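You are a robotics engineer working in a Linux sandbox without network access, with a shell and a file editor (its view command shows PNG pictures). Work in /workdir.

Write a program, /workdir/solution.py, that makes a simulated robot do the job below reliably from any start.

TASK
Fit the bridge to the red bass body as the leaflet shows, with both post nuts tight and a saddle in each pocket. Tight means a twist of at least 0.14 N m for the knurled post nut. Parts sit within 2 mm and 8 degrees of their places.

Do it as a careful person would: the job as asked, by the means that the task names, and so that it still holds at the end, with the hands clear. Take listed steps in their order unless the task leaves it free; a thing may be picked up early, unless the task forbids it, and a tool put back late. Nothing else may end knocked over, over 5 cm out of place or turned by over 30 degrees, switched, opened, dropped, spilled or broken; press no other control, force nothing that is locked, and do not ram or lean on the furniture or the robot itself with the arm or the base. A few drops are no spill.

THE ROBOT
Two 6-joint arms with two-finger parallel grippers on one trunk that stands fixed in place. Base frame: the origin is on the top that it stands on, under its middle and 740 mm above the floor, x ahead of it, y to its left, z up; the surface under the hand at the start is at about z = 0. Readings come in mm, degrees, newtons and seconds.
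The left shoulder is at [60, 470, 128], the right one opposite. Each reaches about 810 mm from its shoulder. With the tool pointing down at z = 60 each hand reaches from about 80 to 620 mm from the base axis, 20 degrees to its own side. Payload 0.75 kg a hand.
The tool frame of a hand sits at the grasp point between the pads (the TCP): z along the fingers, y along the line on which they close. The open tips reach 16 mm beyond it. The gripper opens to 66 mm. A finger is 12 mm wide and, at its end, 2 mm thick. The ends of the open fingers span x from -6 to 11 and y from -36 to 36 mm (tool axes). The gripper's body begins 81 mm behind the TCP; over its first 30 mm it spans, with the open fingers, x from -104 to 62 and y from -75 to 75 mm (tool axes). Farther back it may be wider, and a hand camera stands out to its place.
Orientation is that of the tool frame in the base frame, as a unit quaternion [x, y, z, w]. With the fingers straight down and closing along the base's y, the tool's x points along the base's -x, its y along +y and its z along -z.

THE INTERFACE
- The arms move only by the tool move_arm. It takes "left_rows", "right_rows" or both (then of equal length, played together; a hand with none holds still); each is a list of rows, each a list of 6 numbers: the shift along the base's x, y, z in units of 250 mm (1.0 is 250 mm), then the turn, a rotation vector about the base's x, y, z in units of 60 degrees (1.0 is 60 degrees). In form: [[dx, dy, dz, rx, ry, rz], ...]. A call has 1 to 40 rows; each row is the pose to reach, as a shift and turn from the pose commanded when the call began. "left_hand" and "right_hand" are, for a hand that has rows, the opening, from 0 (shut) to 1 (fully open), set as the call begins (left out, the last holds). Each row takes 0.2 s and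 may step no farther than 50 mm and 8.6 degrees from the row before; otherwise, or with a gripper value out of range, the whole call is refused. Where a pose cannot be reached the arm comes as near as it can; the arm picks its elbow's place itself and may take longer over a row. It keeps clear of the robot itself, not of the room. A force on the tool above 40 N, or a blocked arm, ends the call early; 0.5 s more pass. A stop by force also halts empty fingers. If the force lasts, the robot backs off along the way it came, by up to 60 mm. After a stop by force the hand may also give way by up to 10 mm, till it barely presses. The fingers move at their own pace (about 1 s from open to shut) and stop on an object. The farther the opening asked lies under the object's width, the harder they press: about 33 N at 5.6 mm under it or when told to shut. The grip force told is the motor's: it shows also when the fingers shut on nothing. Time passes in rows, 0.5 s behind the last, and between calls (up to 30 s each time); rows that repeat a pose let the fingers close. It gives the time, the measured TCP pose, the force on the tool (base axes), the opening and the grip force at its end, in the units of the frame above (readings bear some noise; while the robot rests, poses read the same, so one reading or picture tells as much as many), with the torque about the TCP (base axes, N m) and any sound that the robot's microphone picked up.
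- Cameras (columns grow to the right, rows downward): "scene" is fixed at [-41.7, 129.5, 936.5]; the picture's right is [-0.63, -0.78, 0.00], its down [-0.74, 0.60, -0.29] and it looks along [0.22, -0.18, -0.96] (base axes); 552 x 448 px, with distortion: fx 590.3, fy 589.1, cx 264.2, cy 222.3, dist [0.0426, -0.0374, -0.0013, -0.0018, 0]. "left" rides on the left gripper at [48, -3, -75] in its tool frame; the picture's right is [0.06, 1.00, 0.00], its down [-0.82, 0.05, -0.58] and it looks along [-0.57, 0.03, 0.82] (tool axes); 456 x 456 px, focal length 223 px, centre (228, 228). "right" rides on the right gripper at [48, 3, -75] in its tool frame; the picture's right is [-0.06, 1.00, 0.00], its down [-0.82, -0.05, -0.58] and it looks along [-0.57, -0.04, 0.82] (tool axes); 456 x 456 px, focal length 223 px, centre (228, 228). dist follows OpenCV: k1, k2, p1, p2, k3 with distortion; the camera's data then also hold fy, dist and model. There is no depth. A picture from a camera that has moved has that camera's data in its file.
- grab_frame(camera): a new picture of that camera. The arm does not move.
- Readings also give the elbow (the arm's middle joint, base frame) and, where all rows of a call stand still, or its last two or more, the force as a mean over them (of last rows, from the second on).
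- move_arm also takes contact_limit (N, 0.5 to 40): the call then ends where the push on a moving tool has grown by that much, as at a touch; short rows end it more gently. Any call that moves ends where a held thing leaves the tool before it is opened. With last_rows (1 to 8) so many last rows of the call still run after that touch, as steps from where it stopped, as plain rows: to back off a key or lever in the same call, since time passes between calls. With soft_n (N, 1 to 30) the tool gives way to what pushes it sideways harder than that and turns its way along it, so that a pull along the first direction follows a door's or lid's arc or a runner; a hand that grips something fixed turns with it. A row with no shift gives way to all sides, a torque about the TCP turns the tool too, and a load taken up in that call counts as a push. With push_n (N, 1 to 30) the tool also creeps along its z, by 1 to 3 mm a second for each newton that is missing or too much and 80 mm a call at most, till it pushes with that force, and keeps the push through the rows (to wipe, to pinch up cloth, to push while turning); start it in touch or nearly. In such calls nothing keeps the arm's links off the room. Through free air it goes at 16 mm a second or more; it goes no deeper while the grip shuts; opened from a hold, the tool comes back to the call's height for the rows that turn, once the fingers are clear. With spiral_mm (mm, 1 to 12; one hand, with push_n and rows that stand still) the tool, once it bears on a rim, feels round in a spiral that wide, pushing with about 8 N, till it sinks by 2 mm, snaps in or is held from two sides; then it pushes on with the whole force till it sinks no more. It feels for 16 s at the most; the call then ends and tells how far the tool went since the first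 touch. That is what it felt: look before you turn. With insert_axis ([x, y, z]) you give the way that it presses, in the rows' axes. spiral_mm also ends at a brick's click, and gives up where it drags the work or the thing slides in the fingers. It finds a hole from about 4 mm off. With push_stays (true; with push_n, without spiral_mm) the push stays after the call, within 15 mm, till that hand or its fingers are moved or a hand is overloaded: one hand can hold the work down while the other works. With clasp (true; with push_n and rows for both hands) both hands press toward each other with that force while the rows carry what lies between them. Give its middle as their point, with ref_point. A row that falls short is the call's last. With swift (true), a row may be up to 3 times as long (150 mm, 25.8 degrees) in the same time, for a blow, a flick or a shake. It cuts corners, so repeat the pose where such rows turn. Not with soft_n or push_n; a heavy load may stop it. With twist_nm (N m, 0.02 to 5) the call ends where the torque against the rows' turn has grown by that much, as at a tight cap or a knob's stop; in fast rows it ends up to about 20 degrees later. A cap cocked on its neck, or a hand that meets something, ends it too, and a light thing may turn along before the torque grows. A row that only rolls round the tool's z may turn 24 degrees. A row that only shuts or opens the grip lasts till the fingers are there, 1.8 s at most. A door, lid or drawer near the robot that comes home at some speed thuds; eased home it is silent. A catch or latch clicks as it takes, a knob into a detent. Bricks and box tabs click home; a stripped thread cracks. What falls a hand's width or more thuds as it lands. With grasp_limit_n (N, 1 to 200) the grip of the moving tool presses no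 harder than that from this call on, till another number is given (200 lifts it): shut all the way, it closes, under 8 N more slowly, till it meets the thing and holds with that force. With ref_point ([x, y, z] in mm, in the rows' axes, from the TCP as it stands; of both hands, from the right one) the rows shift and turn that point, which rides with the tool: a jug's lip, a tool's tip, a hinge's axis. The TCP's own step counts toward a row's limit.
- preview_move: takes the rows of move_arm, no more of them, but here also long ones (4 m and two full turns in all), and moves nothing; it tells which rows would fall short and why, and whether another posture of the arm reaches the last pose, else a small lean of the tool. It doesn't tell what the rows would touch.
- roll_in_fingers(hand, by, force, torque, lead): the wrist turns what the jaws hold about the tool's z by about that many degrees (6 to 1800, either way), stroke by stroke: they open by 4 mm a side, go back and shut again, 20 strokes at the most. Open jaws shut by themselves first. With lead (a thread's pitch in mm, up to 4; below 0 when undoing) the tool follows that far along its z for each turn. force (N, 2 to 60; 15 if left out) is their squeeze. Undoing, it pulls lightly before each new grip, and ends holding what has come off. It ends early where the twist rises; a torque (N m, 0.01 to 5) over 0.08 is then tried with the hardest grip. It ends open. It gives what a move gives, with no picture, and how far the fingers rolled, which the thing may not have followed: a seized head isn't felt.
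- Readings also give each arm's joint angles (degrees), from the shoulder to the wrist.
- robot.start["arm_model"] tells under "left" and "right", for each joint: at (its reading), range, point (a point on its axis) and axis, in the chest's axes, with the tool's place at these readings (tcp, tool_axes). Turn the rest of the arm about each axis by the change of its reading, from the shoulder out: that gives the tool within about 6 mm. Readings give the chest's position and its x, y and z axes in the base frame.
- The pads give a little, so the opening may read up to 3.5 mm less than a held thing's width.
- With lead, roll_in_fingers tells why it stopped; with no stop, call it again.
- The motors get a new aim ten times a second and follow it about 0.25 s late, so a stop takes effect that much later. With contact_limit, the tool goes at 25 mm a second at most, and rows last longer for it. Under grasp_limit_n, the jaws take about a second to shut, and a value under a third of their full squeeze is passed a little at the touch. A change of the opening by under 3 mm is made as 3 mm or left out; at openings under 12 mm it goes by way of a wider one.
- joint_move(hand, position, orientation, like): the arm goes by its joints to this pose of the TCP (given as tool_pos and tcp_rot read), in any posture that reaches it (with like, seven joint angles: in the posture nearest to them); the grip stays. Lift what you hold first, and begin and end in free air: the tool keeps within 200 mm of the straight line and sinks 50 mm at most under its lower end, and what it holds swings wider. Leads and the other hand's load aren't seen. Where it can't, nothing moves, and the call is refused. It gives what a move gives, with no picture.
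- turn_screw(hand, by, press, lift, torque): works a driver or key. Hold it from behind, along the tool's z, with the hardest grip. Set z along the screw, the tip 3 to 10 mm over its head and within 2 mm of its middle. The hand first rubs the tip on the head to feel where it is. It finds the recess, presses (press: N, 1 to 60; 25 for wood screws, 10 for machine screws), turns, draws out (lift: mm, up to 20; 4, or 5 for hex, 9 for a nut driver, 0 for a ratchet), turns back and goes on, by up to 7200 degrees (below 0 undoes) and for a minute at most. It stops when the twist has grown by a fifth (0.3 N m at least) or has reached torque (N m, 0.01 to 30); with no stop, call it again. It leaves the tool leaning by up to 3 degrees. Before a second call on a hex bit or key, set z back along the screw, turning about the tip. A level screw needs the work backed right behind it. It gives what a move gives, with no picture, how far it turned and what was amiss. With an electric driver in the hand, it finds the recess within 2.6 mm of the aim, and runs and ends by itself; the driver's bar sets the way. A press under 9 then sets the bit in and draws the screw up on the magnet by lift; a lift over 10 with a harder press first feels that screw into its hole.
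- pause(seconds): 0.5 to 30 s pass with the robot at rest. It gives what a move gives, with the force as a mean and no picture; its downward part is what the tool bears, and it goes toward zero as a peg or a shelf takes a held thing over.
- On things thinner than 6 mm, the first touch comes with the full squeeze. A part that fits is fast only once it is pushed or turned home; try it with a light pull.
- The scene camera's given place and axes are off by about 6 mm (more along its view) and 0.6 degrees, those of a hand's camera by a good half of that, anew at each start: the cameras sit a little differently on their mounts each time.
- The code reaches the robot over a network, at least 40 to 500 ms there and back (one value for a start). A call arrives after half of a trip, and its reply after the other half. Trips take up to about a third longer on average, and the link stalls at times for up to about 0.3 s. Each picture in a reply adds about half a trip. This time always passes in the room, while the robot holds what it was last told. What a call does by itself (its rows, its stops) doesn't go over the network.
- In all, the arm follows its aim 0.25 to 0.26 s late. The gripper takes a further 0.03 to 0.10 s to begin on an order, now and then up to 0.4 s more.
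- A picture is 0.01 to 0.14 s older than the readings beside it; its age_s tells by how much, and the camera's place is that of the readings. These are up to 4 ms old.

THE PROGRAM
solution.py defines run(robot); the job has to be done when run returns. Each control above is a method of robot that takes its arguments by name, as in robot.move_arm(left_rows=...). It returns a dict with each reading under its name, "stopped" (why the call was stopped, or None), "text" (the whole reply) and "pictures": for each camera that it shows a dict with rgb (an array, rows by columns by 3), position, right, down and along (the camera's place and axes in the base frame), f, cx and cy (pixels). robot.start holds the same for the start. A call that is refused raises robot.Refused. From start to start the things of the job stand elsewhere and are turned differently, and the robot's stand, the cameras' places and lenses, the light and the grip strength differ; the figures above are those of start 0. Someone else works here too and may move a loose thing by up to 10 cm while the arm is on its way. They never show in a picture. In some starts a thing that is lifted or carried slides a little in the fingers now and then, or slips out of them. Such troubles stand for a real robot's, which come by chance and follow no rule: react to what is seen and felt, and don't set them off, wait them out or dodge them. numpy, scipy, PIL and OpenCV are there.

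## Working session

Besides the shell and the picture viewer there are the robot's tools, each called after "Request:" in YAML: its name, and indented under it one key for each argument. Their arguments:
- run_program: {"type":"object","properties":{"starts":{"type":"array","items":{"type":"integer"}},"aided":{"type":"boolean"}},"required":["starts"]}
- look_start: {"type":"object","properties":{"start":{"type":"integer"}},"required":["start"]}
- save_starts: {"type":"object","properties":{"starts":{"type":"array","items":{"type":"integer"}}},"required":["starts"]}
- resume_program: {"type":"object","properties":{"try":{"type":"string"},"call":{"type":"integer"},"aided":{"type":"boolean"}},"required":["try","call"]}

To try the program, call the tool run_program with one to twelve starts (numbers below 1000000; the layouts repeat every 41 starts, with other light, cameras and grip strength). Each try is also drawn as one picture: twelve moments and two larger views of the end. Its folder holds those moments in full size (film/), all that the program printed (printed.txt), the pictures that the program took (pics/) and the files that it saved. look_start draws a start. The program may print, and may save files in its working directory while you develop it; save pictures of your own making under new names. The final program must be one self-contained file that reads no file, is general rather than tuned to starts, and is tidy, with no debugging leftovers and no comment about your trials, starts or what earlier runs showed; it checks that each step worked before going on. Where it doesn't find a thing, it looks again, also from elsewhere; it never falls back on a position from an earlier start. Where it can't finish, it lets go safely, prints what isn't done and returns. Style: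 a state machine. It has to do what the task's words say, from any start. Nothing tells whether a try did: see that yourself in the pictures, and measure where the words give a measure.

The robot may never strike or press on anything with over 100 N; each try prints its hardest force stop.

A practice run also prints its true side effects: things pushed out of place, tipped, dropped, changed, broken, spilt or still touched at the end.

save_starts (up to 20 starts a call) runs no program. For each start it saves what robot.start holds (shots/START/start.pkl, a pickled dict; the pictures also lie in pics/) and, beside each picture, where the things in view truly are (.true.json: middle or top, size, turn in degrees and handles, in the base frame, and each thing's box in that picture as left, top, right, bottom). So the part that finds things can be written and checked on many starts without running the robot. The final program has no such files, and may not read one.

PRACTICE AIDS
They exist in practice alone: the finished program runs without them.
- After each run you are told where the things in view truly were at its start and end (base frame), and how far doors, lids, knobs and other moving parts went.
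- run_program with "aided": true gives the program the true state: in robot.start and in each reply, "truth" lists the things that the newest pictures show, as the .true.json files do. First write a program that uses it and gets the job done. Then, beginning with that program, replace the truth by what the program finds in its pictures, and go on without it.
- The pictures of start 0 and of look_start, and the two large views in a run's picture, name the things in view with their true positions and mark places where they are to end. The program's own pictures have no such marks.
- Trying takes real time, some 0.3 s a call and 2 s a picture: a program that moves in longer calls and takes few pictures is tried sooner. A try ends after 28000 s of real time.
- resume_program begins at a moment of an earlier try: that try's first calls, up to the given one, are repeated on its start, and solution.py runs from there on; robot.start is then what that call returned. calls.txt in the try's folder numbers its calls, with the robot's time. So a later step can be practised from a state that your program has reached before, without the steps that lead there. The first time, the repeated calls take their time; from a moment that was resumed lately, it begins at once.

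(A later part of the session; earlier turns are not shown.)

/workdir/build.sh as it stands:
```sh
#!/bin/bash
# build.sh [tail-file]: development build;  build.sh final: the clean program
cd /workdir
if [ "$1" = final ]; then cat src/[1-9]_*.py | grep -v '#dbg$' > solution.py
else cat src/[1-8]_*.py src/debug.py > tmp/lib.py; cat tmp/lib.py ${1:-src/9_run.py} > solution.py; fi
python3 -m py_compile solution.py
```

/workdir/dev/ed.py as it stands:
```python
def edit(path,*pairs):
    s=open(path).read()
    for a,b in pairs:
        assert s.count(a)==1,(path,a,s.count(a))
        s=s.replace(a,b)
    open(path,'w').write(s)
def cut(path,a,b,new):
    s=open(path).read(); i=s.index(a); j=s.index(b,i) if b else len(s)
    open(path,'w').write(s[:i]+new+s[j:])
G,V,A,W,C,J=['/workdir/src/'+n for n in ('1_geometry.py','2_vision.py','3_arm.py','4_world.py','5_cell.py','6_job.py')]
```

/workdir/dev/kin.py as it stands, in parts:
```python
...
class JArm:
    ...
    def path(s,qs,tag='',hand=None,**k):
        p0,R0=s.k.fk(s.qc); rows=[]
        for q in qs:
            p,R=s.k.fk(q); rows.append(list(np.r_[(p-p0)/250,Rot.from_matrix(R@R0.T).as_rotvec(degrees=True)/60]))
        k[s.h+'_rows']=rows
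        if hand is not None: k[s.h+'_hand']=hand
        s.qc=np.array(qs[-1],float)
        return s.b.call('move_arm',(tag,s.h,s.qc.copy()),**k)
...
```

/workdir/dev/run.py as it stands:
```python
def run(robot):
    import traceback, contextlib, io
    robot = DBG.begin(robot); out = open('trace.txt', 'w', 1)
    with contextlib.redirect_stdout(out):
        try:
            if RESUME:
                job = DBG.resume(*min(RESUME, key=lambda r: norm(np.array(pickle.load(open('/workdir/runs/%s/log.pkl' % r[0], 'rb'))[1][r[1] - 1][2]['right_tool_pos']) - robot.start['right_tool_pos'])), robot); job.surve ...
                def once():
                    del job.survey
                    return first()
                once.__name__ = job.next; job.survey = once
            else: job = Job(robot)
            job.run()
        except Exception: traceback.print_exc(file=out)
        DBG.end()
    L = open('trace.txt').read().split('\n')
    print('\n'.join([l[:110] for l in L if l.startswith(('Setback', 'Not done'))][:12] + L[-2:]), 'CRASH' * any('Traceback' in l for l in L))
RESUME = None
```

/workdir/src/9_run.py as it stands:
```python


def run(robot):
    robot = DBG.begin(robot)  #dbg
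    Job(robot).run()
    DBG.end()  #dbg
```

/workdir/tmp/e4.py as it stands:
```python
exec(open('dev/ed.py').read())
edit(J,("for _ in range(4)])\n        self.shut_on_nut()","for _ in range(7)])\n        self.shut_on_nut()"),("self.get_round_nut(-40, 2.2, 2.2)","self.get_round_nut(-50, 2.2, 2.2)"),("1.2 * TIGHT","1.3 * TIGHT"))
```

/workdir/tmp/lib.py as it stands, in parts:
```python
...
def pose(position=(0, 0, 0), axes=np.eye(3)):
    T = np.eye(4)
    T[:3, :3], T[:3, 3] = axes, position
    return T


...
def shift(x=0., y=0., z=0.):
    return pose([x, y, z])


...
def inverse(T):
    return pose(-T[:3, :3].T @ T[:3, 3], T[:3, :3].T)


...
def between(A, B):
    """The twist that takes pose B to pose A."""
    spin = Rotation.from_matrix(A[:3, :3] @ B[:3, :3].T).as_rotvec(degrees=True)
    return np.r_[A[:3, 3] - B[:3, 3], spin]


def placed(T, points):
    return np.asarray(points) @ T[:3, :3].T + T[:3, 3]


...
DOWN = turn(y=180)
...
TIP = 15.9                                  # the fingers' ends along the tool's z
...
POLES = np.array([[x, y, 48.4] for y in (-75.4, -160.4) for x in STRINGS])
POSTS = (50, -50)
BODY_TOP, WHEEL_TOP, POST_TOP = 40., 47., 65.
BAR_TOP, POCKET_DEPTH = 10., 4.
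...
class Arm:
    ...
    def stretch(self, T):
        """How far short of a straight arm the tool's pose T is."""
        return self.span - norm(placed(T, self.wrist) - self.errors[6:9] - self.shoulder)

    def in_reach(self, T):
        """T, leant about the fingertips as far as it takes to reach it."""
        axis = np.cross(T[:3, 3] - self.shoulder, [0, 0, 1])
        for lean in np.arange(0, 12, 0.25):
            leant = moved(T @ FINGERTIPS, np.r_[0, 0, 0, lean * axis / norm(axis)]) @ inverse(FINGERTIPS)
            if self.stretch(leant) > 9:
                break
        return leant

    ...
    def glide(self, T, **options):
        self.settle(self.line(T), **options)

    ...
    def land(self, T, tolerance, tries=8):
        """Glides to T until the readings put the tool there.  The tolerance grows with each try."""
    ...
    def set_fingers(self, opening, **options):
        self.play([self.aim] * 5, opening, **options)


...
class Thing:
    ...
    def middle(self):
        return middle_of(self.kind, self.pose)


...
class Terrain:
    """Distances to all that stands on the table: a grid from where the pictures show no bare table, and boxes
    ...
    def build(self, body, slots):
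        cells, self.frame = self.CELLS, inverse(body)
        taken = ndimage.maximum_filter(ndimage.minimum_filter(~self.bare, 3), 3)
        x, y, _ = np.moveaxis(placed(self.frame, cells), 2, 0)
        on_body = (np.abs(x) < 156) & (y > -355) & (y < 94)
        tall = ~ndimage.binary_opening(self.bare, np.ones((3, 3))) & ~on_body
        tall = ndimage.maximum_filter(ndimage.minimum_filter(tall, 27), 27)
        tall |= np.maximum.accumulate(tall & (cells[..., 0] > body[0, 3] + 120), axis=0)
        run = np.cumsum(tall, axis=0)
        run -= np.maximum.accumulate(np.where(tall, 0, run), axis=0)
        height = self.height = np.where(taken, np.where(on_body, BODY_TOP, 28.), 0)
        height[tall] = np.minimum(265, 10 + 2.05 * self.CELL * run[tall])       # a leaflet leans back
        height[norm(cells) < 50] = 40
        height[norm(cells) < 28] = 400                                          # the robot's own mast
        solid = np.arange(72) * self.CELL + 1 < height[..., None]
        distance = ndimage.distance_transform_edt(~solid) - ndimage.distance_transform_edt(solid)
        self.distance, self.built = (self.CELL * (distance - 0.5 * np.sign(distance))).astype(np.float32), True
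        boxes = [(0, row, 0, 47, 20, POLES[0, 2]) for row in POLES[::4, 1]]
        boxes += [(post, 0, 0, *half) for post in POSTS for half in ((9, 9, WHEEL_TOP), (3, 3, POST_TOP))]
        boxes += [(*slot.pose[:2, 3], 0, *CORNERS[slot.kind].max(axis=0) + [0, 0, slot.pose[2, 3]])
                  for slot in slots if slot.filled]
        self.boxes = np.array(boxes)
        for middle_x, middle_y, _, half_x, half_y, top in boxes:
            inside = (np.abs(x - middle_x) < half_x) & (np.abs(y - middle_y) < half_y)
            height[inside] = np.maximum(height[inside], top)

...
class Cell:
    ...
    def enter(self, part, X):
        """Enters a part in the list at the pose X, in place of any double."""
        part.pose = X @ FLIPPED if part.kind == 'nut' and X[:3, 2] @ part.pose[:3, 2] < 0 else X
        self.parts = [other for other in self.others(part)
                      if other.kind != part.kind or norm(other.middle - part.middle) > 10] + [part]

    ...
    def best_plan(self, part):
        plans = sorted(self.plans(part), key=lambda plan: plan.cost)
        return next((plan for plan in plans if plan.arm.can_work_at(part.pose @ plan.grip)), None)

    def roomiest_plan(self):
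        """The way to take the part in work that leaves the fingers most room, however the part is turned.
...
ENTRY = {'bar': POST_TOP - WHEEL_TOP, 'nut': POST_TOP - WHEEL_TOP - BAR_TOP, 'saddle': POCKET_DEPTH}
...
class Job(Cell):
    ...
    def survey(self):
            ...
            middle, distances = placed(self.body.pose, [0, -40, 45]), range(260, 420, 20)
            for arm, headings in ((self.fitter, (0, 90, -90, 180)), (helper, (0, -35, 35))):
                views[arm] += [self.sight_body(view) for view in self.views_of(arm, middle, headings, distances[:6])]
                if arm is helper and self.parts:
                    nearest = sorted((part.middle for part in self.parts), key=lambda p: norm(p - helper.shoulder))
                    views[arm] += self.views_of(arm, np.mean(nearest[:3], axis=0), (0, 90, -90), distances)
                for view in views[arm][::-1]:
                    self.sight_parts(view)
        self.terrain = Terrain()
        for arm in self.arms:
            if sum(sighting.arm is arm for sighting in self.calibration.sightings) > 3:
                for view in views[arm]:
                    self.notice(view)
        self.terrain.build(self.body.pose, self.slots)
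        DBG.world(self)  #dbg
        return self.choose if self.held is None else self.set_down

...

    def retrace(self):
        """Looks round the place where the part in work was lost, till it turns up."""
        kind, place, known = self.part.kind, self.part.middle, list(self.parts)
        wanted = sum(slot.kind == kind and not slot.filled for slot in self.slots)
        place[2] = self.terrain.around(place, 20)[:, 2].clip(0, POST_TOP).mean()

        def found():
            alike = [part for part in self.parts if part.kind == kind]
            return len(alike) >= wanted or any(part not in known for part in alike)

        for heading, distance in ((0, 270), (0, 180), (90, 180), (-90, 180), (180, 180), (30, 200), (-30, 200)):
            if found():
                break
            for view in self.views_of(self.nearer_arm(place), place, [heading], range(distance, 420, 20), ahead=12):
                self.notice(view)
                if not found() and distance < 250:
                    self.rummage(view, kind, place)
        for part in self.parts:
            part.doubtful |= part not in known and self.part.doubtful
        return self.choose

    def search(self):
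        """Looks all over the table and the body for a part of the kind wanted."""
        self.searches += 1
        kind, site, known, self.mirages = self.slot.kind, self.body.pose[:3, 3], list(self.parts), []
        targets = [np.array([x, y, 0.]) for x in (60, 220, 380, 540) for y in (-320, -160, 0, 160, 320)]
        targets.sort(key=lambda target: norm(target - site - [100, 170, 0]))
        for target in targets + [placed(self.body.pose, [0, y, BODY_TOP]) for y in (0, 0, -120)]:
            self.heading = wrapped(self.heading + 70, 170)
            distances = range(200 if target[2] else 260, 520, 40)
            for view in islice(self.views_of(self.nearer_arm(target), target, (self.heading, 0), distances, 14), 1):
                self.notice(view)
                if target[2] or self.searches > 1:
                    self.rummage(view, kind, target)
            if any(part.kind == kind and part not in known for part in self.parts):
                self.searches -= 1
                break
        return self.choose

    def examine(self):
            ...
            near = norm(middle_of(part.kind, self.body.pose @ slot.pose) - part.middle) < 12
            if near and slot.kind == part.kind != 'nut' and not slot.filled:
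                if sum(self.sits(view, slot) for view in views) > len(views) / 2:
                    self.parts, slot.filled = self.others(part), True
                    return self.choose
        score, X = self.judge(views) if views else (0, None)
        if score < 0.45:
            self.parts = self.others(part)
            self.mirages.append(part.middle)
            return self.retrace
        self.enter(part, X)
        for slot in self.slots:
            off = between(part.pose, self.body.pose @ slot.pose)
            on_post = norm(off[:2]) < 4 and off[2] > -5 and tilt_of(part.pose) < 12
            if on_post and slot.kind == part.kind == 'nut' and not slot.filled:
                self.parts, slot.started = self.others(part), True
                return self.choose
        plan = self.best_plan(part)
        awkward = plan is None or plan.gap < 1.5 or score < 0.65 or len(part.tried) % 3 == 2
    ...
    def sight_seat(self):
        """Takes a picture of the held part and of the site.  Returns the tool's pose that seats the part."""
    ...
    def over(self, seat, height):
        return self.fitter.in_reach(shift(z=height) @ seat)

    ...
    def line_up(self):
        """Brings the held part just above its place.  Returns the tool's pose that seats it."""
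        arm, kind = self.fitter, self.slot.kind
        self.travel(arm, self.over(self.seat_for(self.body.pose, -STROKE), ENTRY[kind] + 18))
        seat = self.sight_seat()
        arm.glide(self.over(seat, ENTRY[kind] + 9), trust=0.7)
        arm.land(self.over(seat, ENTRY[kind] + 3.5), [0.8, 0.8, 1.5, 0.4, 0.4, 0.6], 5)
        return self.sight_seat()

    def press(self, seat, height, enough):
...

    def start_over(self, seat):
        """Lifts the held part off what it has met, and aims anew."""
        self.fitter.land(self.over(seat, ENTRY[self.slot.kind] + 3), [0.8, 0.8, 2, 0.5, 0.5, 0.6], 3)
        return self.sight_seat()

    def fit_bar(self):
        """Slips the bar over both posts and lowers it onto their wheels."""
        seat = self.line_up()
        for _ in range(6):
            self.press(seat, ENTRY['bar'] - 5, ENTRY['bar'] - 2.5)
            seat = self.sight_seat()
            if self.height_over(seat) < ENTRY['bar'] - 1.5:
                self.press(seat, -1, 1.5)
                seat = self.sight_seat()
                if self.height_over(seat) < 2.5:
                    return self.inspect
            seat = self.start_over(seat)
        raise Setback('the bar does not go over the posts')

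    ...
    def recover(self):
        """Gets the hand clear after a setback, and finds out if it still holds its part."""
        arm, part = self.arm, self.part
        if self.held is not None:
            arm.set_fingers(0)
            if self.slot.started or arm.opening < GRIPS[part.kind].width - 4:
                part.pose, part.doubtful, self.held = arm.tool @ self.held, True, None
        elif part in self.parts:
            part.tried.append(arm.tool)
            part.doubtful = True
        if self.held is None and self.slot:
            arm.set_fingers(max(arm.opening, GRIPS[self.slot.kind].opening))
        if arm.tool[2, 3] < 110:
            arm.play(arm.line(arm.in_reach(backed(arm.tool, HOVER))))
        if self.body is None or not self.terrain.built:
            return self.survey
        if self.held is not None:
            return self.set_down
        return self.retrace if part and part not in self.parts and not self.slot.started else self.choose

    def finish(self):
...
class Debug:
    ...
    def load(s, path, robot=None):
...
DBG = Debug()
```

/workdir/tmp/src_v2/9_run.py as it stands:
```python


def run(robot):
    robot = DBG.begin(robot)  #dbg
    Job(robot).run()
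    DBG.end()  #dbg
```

View /tmp/m.png

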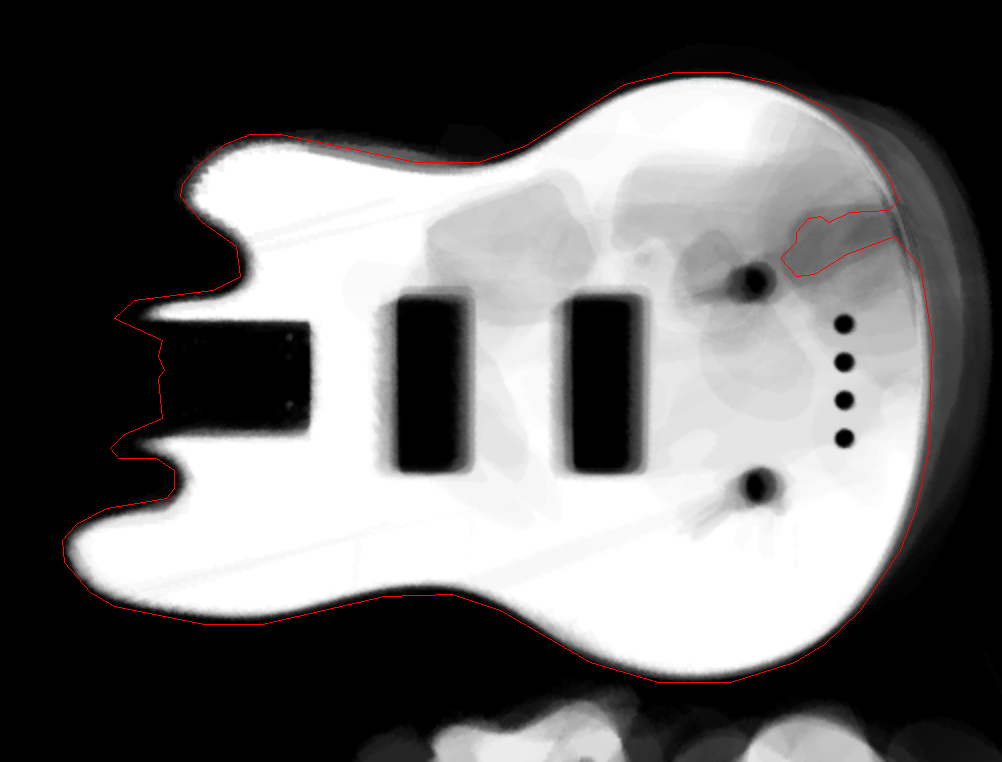

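```bash
cd /workdir; python3 - <<'E'
exec(open('dev/ed.py').read())
edit(V,('''POSTS = (50, -50)
''','''OUTLINE = np.array([[x, y, 0] for x, y in [
    (-20, 87), (-57, 81), (-100, 66), (-119, 54), (-136, 35), (-149, 10), (-155, -16), (-155, -43), (-149, -68),
    (-118, -118), (-109, -155), (-124, -255), (-98, -290), (-35, -325), (35, -325), (85, -351), (114, -323),
    (123, -265), (107, -170), (116, -130), (142, -85), (152, -51), (152, -15), (142, 17), (116, 51), (85, 71), (36, 85)]])
POSTS = (50, -50)
'''))
edit(W,('''        on_body = (np.abs(x) < 156) & (y > -355) & (y < 94)
        tall = ~ndimage.binary_opening(self.bare, np.ones((3, 3))) & ~on_body
''','''        outline = np.round(16 * (placed(body, OUTLINE) - self.CORNER)[:, 1::-1] / self.CELL).astype(np.int32)
        on_body = cv2.fillPoly(np.zeros(taken.shape, np.uint8), [outline], 1, shift=4) > 0
        tall = ~ndimage.binary_opening(self.bare, np.ones((3, 3))) & ((np.abs(x) > 156) | (np.abs(y + 130) > 225))
'''),("np.where(taken, np.where(on_body, BODY_TOP, 28.), 0)","np.where(on_body, BODY_TOP, 28. * taken)"))
E
./build.sh dev/run.py; ls runs/044_start17/ck | awk -F_ '$1>=600 && $1<=690' | tr '\n' ' '; python3 - <<'E'
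exec(open('tmp/lib.py').read())
import glob
for run,lo,hi in (('044_start17',615,690),('044_start28',925,985)):
  for f in sorted(glob.glob('runs/%s/ck/*'%run)):
    n=int(os.path.basename(f).split('_')[0])
    if lo<=n<=hi and ('pluck' in f or 'grasp' in f):
        j=DBG.load(f); p=j.best_plan(j.part); print(f, 'part in body', placed(inverse(j.body.pose),j.part.middle), 'plan', p and (round(p.cost,1),round(p.gap,1),between(inverse(j.body.pose)@j.part.pose@p.grip,DOWN)[3:]), 'was', j.plan and (round(j.plan.cost,1),round(j.plan.gap,1)))
        T,q=j.roomiest_plan(); print('    gap',q.gap)
E
sed -n '/^#40[0-9] ==/,/^#470/p' runs/044_start17/trace.txt | cut -c1-220 | head -40
```

```text
602_fit_saddle.pkl 611_inspect.pkl 614_choose.pkl 614_examine.pkl 621_pluck.pkl 624_recover.pkl 626_choose.pkl 626_examine.pkl 632_approach.pkl 636_grasp.pkl 651_recover.pkl 653_choose.pkl 653_examine.pkl 660_approach.pkl 662_grasp.pkl 672_recover.pkl 674_choose.pkl 674_examine.pkl 681_pluck.pkl 687_set_down.pkl runs/044_start17/ck/621_pluck.pkl part in body [-134.66   58.06    7.14] plan (np.float64(34.7), np.float64(0.5), array([ -1.46, -39.98,  -4.01])) was (np.float64(0.2), np.float64(27.3))
#0 roomiest -1.0 [-136.43   59.83   19.24    0.     -0.    135.  ]
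    gap 2.704561710357666
runs/044_start17/ck/636_grasp.pkl part in body [-134.43   58.46    6.93] plan (np.float64(36.6), np.float64(0.7), array([ -1.68, -39.98,  -4.63])) was (np.float64(16.6), np.float64(3.2))
#0 roomiest -2.2 [-136.2    60.23   19.03    0.     -0.    135.  ]
    gap 2.7986807823181152
runs/044_start17/ck/662_grasp.pkl part in body [-134.64   58.55    6.83] plan (np.float64(37.6), np.float64(0.8), array([ -1.44, -39.98,  -3.95])) was (np.float64(18.7), np.float64(3.1))
#0 roomiest -1.5 [-136.4    60.32   18.93    0.     -0.    135.  ]
    gap 2.9497647285461426
runs/044_start17/ck/681_pluck.pkl part in body [-134.74   58.1     6.96] plan (np.float64(40.4), np.float64(0.7), array([ -1.48, -39.98,  -4.07])) was (np.float64(18.7), np.float64(3.1))
#0 roomiest -1.9 [-136.5    59.87   19.06    0.     -0.    135.  ]
    gap 2.7623419761657715
runs/044_start28/ck/937_grasp.pkl part in body [  1.04 108.93   6.16] plan (np.float64(18.0), np.float64(3.8), array([-8.94, 23.92, 40.35])) was (np.float64(6.5), np.float64(3.0))
#0 roomiest -3.6 [  1.04 106.43  18.26   0.    -0.   -90.  ]
    gap 5.101133346557617
runs/044_start28/ck/959_grasp.pkl part in body [  1.15 108.94   6.01] plan (np.float64(20.1), np.float64(3.8), array([-8.91, 23.92, 40.2 ])) was (np.float64(12.8), np.float64(2.9))
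#0 roomiest -3.6 [  1.15 106.44  18.11   0.    -0.   -90.  ]
    gap 4.967432022094727
runs/044_start28/ck/979_pluck.pkl part in body [  1.43 108.72   5.95] plan (np.float64(22.9), np.float64(3.5), array([-8.81, 23.95, 39.76])) was (np.float64(12.8), np.float64(2.9))
#0 roomiest -3.9 [   0.78  106.31   18.05   -0.     -0.   -105.  ]
    gap 3.8690152168273926
#401 == choose 2
#401 == approach 3
#401 plan saddle right 0.1 True [ 351.62 -130.54   21.1     0.      0.      0.  ]
#403 measure saddle 103 0.9 0.9 [ 347.96 -129.86   -1.13   -0.38   -0.24  151.2 ] ('TRUE', [353.0, -131.0, 8.0], -121.0, 0)
#403 plan saddle right 0.3 True [ 350.11 -131.07   19.97    0.      0.    -28.8 ]
#405 measure saddle 90 1.0 1.0 [ 347.95 -130.03   -0.95   -0.61   -0.05  149.98] ('TRUE', [353.0, -131.0, 8.0], -121.0, 0)
#405 plan saddle right 0.1 True [ 350.06 -131.27   20.15   -0.     -0.    -30.01]
#405 == grasp 3
#407 measure saddle 89 0.99 0.99 [ 347.88 -130.03   -1.01   -0.48    0.14  150.13] 
#408   land [-0.34  0.35  0.49 -0.01  0.1   0.19] [-0.4  0.   0.5]
#409 measure saddle 90 1.0 1.0 [ 348.05 -130.14   -0.69   -0.56    0.04  150.28] 
#409 grasp off [-0.54  0.35  0.17 -0.01  0.1   0.04]
#412 in hand 43 1.0 1.0 change [ 0.21 -0.09  0.89 -0.04  0.75 -0.23] at [ 2.15 -0.09 22.15] width 10.8
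#412 == fit_saddle 3
DROP saddle from [ 359.48 -265.95   86.8 ] [([150.0, -238.0, 8.0], 0), ([101.0, -130.0, 8.0], 0), ([362.0, -267.0, 48.0], 0), ([213.0, -56.0, 8.0], 0)]
Setback: injected drop of the saddle
#415 == recover 3
#418 == retrace 3
#418 == choose 3
#418 == approach 3
#418 plan saddle right 0.1 True [ 148.72 -239.14   21.1     0.      0.      0.  ]
#420 measure saddle 90 1.0 1.0 [ 146.58 -239.85   -0.2    -0.03   -0.22   -0.38] ('TRUE', [150.0, -238.0, 8.0], 88.0, 0)
#420 plan saddle right 0.1 True [ 149.05 -239.86   20.9     0.      0.     -0.38]
#420 == grasp 3
#422 measure saddle 89 0.99 0.99 [ 146.7  -240.05   -0.65   -0.07   -0.33   -0.81] 
#423   land [ 0.68 -1.24 -0.42  0.2   0.   -0.14] [0.8 2.2 0.9]
#424 measure saddle 90 1.0 1.0 [ 146.65 -240.11   -0.39   -0.17   -0.33   -0.68] 
#424 grasp off [ 0.74 -1.3  -0.68  0.2   0.01 -0.27]
#427 in hand 48 1.0 1.0 change [-0.3  -0.12  1.59  0.    0.46 -0.23] at [ 2.92 -0.12 22.01] width 10.8
#427 == fit_saddle 3
DROP saddle from [ 189.53 -237.7    48.21] [([191.0, -236.0, 8.0], 0), ([101.0, -130.0, 8.0], 0), ([362.0, -267.0, 48.0], 0), ([213.0, -56.0, 8.0], 0)]
Setback: injected drop of the saddle
#430 == recover 3
#433 == retrace 3
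#435 new saddle [ 189.35 -237.46    0.  ]
#435 == choose 3
#435 == approach 3
#435 plan saddle right 0.6 True [209.36 -56.31  21.1    0.     0.     0.  ]
#437 measure saddle 103 0.9 0.9 [207.66 -56.93  -1.29   0.3   -0.37 -24.78] ('TRUE', [213.0, -56.0, 8.0], -116.0, 0)
#437 plan saddle right 0.6 True [209.88 -58.01  19.81   0.     0.   -24.77]
```

```bash
cd /workdir; grep -n "^body\|new saddle" runs/044_start17/trace.txt | cut -c1-260; python3 - <<'E'
exec(open('tmp/lib.py').read())
j=DBG.load('runs/044_start17/ck/418_retrace.pkl'); print([(p.kind,p.middle.round()) for p in j.parts])
E
```

```text
17:body [ 330.65 -289.23    0.59] parts [('saddle', 207, -56, 0), ('saddle', 97, -132, 0), ('saddle', 349, -131, 0), ('saddle', 146, -239, 0), ('nut', 102, -271, 0), ('nut', 419, -126, 0), ('saddle', 91, -137, 0), ('bar', 543, -26, 167)]
259:#435 new saddle [ 189.35 -237.46    0.  ]
[('saddle', array([207., -56.,   7.])), ('saddle', array([  97., -132.,    7.])), ('saddle', array([ 146., -239.,    7.])), ('saddle', array([  91., -137.,    7.]))]
```

```bash
cd /workdir; python3 - <<'E'
exec(open('dev/ed.py').read())
edit(J,('''        kind, place, known = self.part.kind, self.part.middle, list(self.parts)
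        wanted = sum(slot.kind == kind and not slot.filled for slot in self.slots)
''','''        kind, place, known = self.part.kind, self.part.middle, list(self.parts)
'''),('''        def found():
            alike = [part for part in self.parts if part.kind == kind]
            return len(alike) >= wanted or any(part not in known for part in alike)

''',''),('''            if found():
                break
''','''            if self.turned_up(kind, known):
                break
'''),("if not found() and distance < 250:","if distance < 250 and not self.turned_up(kind, known):"),
("            if any(part.kind == kind and part not in known for part in self.parts):\n","            if self.turned_up(kind, known):\n"),
('''    def retrace(self):''','''    def turned_up(self, kind, known):
        return any(part.kind == kind and part not in known for part in self.parts)

    def one_short(self, kind):
        """Whether the list has fewer parts of a kind than there are empty places."""
        return sum(part.kind == kind for part in self.parts) < sum(s.kind == kind and not s.filled for s in self.slots)

    def retrace(self):'''),
('''            self.mirages.append(part.middle)
            return self.retrace
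''','''            self.mirages.append(part.middle)
            return self.retrace if self.one_short(part.kind) else self.choose
'''),
('''        arm, part = self.arm, self.part
        if self.held is not None:
            arm.set_fingers(0)
''','''        arm, part, had_it = self.arm, self.part, self.held is not None
        if had_it:
            arm.set_fingers(0)
'''),
('''        return self.retrace if part and part not in self.parts and not self.slot.started else self.choose
''','''        lost = part and part not in self.parts and not self.slot.started
        return self.retrace if lost and (had_it or self.one_short(part.kind)) else self.choose
'''),
('''        self.terrain = Terrain()
        for arm in self.arms:
''','''        for part in list(self.parts):
            self.enter(part, part.pose)
        self.terrain = Terrain()
        for arm in self.arms:
'''))
E
sed -n 88,125p runs/044_start28/trace.txt | cut -c1-190
```

```text
#102 == approach 1
#102 plan nut left 0.3 True [400.79 160.29  17.7   -0.     0.    90.14]
#104 measure nut 64 0.88 0.88 [ 401.24  159.35   -0.71    0.13    0.14 -149.86] ('TRUE', [408.0, 157.0, 5.0], -72.0, 0)
#104 plan nut left 0.1 True [401.23 159.84  16.99   0.     0.    90.14]
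#104 == grasp 1
#106 measure nut 61 0.84 0.84 [ 401.16  159.11   -0.82    0.12    0.34 -149.86] 
#107   land [-0.22  0.03  0.42  0.06 -0.03  0.12] [ 2.6 -0.9 -1. ]
#108 measure nut 63 0.86 0.86 [ 401.06  159.2    -0.61    0.13    0.35 -149.86] 
#108 grasp off [-0.31  0.13  0.21  0.06 -0.03  0.12]
#111 in hand 45 0.9 0.9 change [-0.41  0.13  0.87 -0.04 -0.75 -0.  ] at [-0.24  0.13 18.78] width 16.7
#111 == start_nut 1
#113 in hand 41 0.82 0.82 change [-0.27  0.01  0.29 -0.17 -1.39 -0.01] at [-0.51  0.14 19.08] width 16.7
#113 site 108 0.92 [-0.95  0.86 -0.23  0.2   0.27  0.34]
#113 part from place [   0.68   -1.41   28.98    0.24   -3.08 -121.92] ('TRUE', [433.0, 9.0, 91.0], -44.0, 5)
#115   land [-0.11 -0.6  -2.16 -0.02  0.12 -0.14] [  9.1 -11.1   2.2]
#116   land [-1.06 -1.03  4.66 -0.1  -0.23 -0.01] [ 4.4 -6.3  3. ]
   #117 move_arm {} stopped: stopped in row 10 (left hand): the force on the tool passed its limit at 40 N (the readings are from after the stop); the commanded pose is now the measured one 
Setback: the left arm: stopped in row 10 (left hand): the force on the tool passed its limit at 40 N (the readings are from after the stop); the commanded pose is now the measured one
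#117 == recover 1
#119 == set_down 1
#119 spot 1.6 [ 380.  140. -150.]
#121 in hand 46 0.9 0.9 change [-2.19  0.05  0.24 -0.2  -1.2  -0.01] at [-2.7   0.18 19.31] width 16.7
#125 == choose 1
#125 == approach 1
#125 plan nut left 0.1 True [379.09 139.99  17.7    0.     0.    89.95]
#127 measure nut 69 0.93 0.93 [ 379.59  138.74   -0.52    0.06    0.12 -150.05] ('TRUE', [386.0, 137.0, 5.0], -72.0, 0)
#127 plan nut left 0.1 True [379.59 139.24  17.18  -0.     0.    89.95]
#127 == grasp 1
#129 measure nut 66 0.9 0.9 [ 379.29  138.76   -0.59    0.06    0.3  -150.05] 
#130   land [ 0.01  0.39  2.1  -0.02  0.09 -0.  ] [-1.1  1.6  1.8]
#131   land [ 0.81 -0.52 -0.47  0.15  0.25 -0.17] [-4.1  4.  -0.1]
#132 measure nut 65 0.89 0.89 [ 379.2   138.96   -0.43    0.15    0.25 -150.05] 
#132 grasp off [ 0.61 -0.44 -0.63  0.15  0.25 -0.17]
#135 in hand 48 0.98 0.98 change [-0.65  0.12  1.38 -0.12 -0.83 -0.  ] at [ 0.53  0.12 18.45] width 16.7
#135 == start_nut 1
DROP nut from [424.78  29.22 101.76] [([57.0, 94.0, 5.0], 0), ([431.0, 32.0, 49.0], 90)]
Setback: injected drop of the nut
#138 == recover 1
```

```bash
cd /workdir; python3 - <<'E'
exec(open('dev/ed.py').read())
edit(J,('''        arm.glide(self.over(seat, ENTRY[kind] + 9), trust=0.7)
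        arm.land(self.over(seat, ENTRY[kind] + 3.5), [0.8, 0.8, 1.5, 0.4, 0.4, 0.6], 5)
        return self.sight_seat()
''','''        arm.glide(self.over(seat, ENTRY[kind] + 9 + arm.scatter(seat)), trust=0.7)
        return self.poise(seat, 5)

    def poise(self, seat, tries=3):
        """Brings the held part just clear of the posts or the pocket's rim, and aims anew."""
        arm, scatter = self.fitter, self.fitter.scatter(seat)
        arm.land(self.over(seat, ENTRY[self.slot.kind] + 3.5 + scatter), [0.8, 0.8, 1.5 + scatter, 0.4, 0.4, 0.6], tries)
        return self.sight_seat()
'''),('''    def start_over(self, seat):
        """Lifts the held part off what it has met, and aims anew."""
        self.fitter.land(self.over(seat, ENTRY[self.slot.kind] + 3), [0.8, 0.8, 2, 0.5, 0.5, 0.6], 3)
        return self.sight_seat()

''',''))
s=open(J).read().replace('self.start_over(seat)','self.poise(seat)'); open(J,'w').write(s)
edit(A,('''    def in_reach(self, T):''','''    def scatter(self, T):
        """How much less exactly than elsewhere the tool finds the height of T, with the arm nearly straight."""
        return np.interp(self.stretch(T), [10, 30], [4, 0])

    def in_reach(self, T):'''))
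E
./build.sh dev/run.py; python3 - <<'E'
exec(open('tmp/lib.py').read())
import glob
for run in ('044_start28','044_start9','044_start17','044_start10','040_start7','040_start21','040_start34','035_start0','035_start13'):
    f=sorted(glob.glob('runs/%s/ck/*start_nut*'%run))[0]; j=DBG.load(f)
    print(run,[round(j.fitter.stretch(j.body.pose@s.pose@DOWN@shift(z=-TIP))) for s in j.slots])
E
```

```text
044_start28 [33, 2, 56, 14, 26, 38, 49]
044_start9 [26, -6, 50, 5, 18, 30, 42]
044_start17 [254, 210, 286, 231, 245, 258, 271]
044_start10 [252, 209, 285, 229, 243, 257, 270]
040_start7 [125, 88, 154, 106, 118, 129, 140]
040_start21 [188, 145, 221, 165, 179, 193, 206]
040_start34 [192, 149, 225, 169, 183, 196, 209]
035_start0 [147, 118, 166, 133, 142, 149, 156]
035_start13 [223, 183, 253, 202, 215, 227, 239]
```

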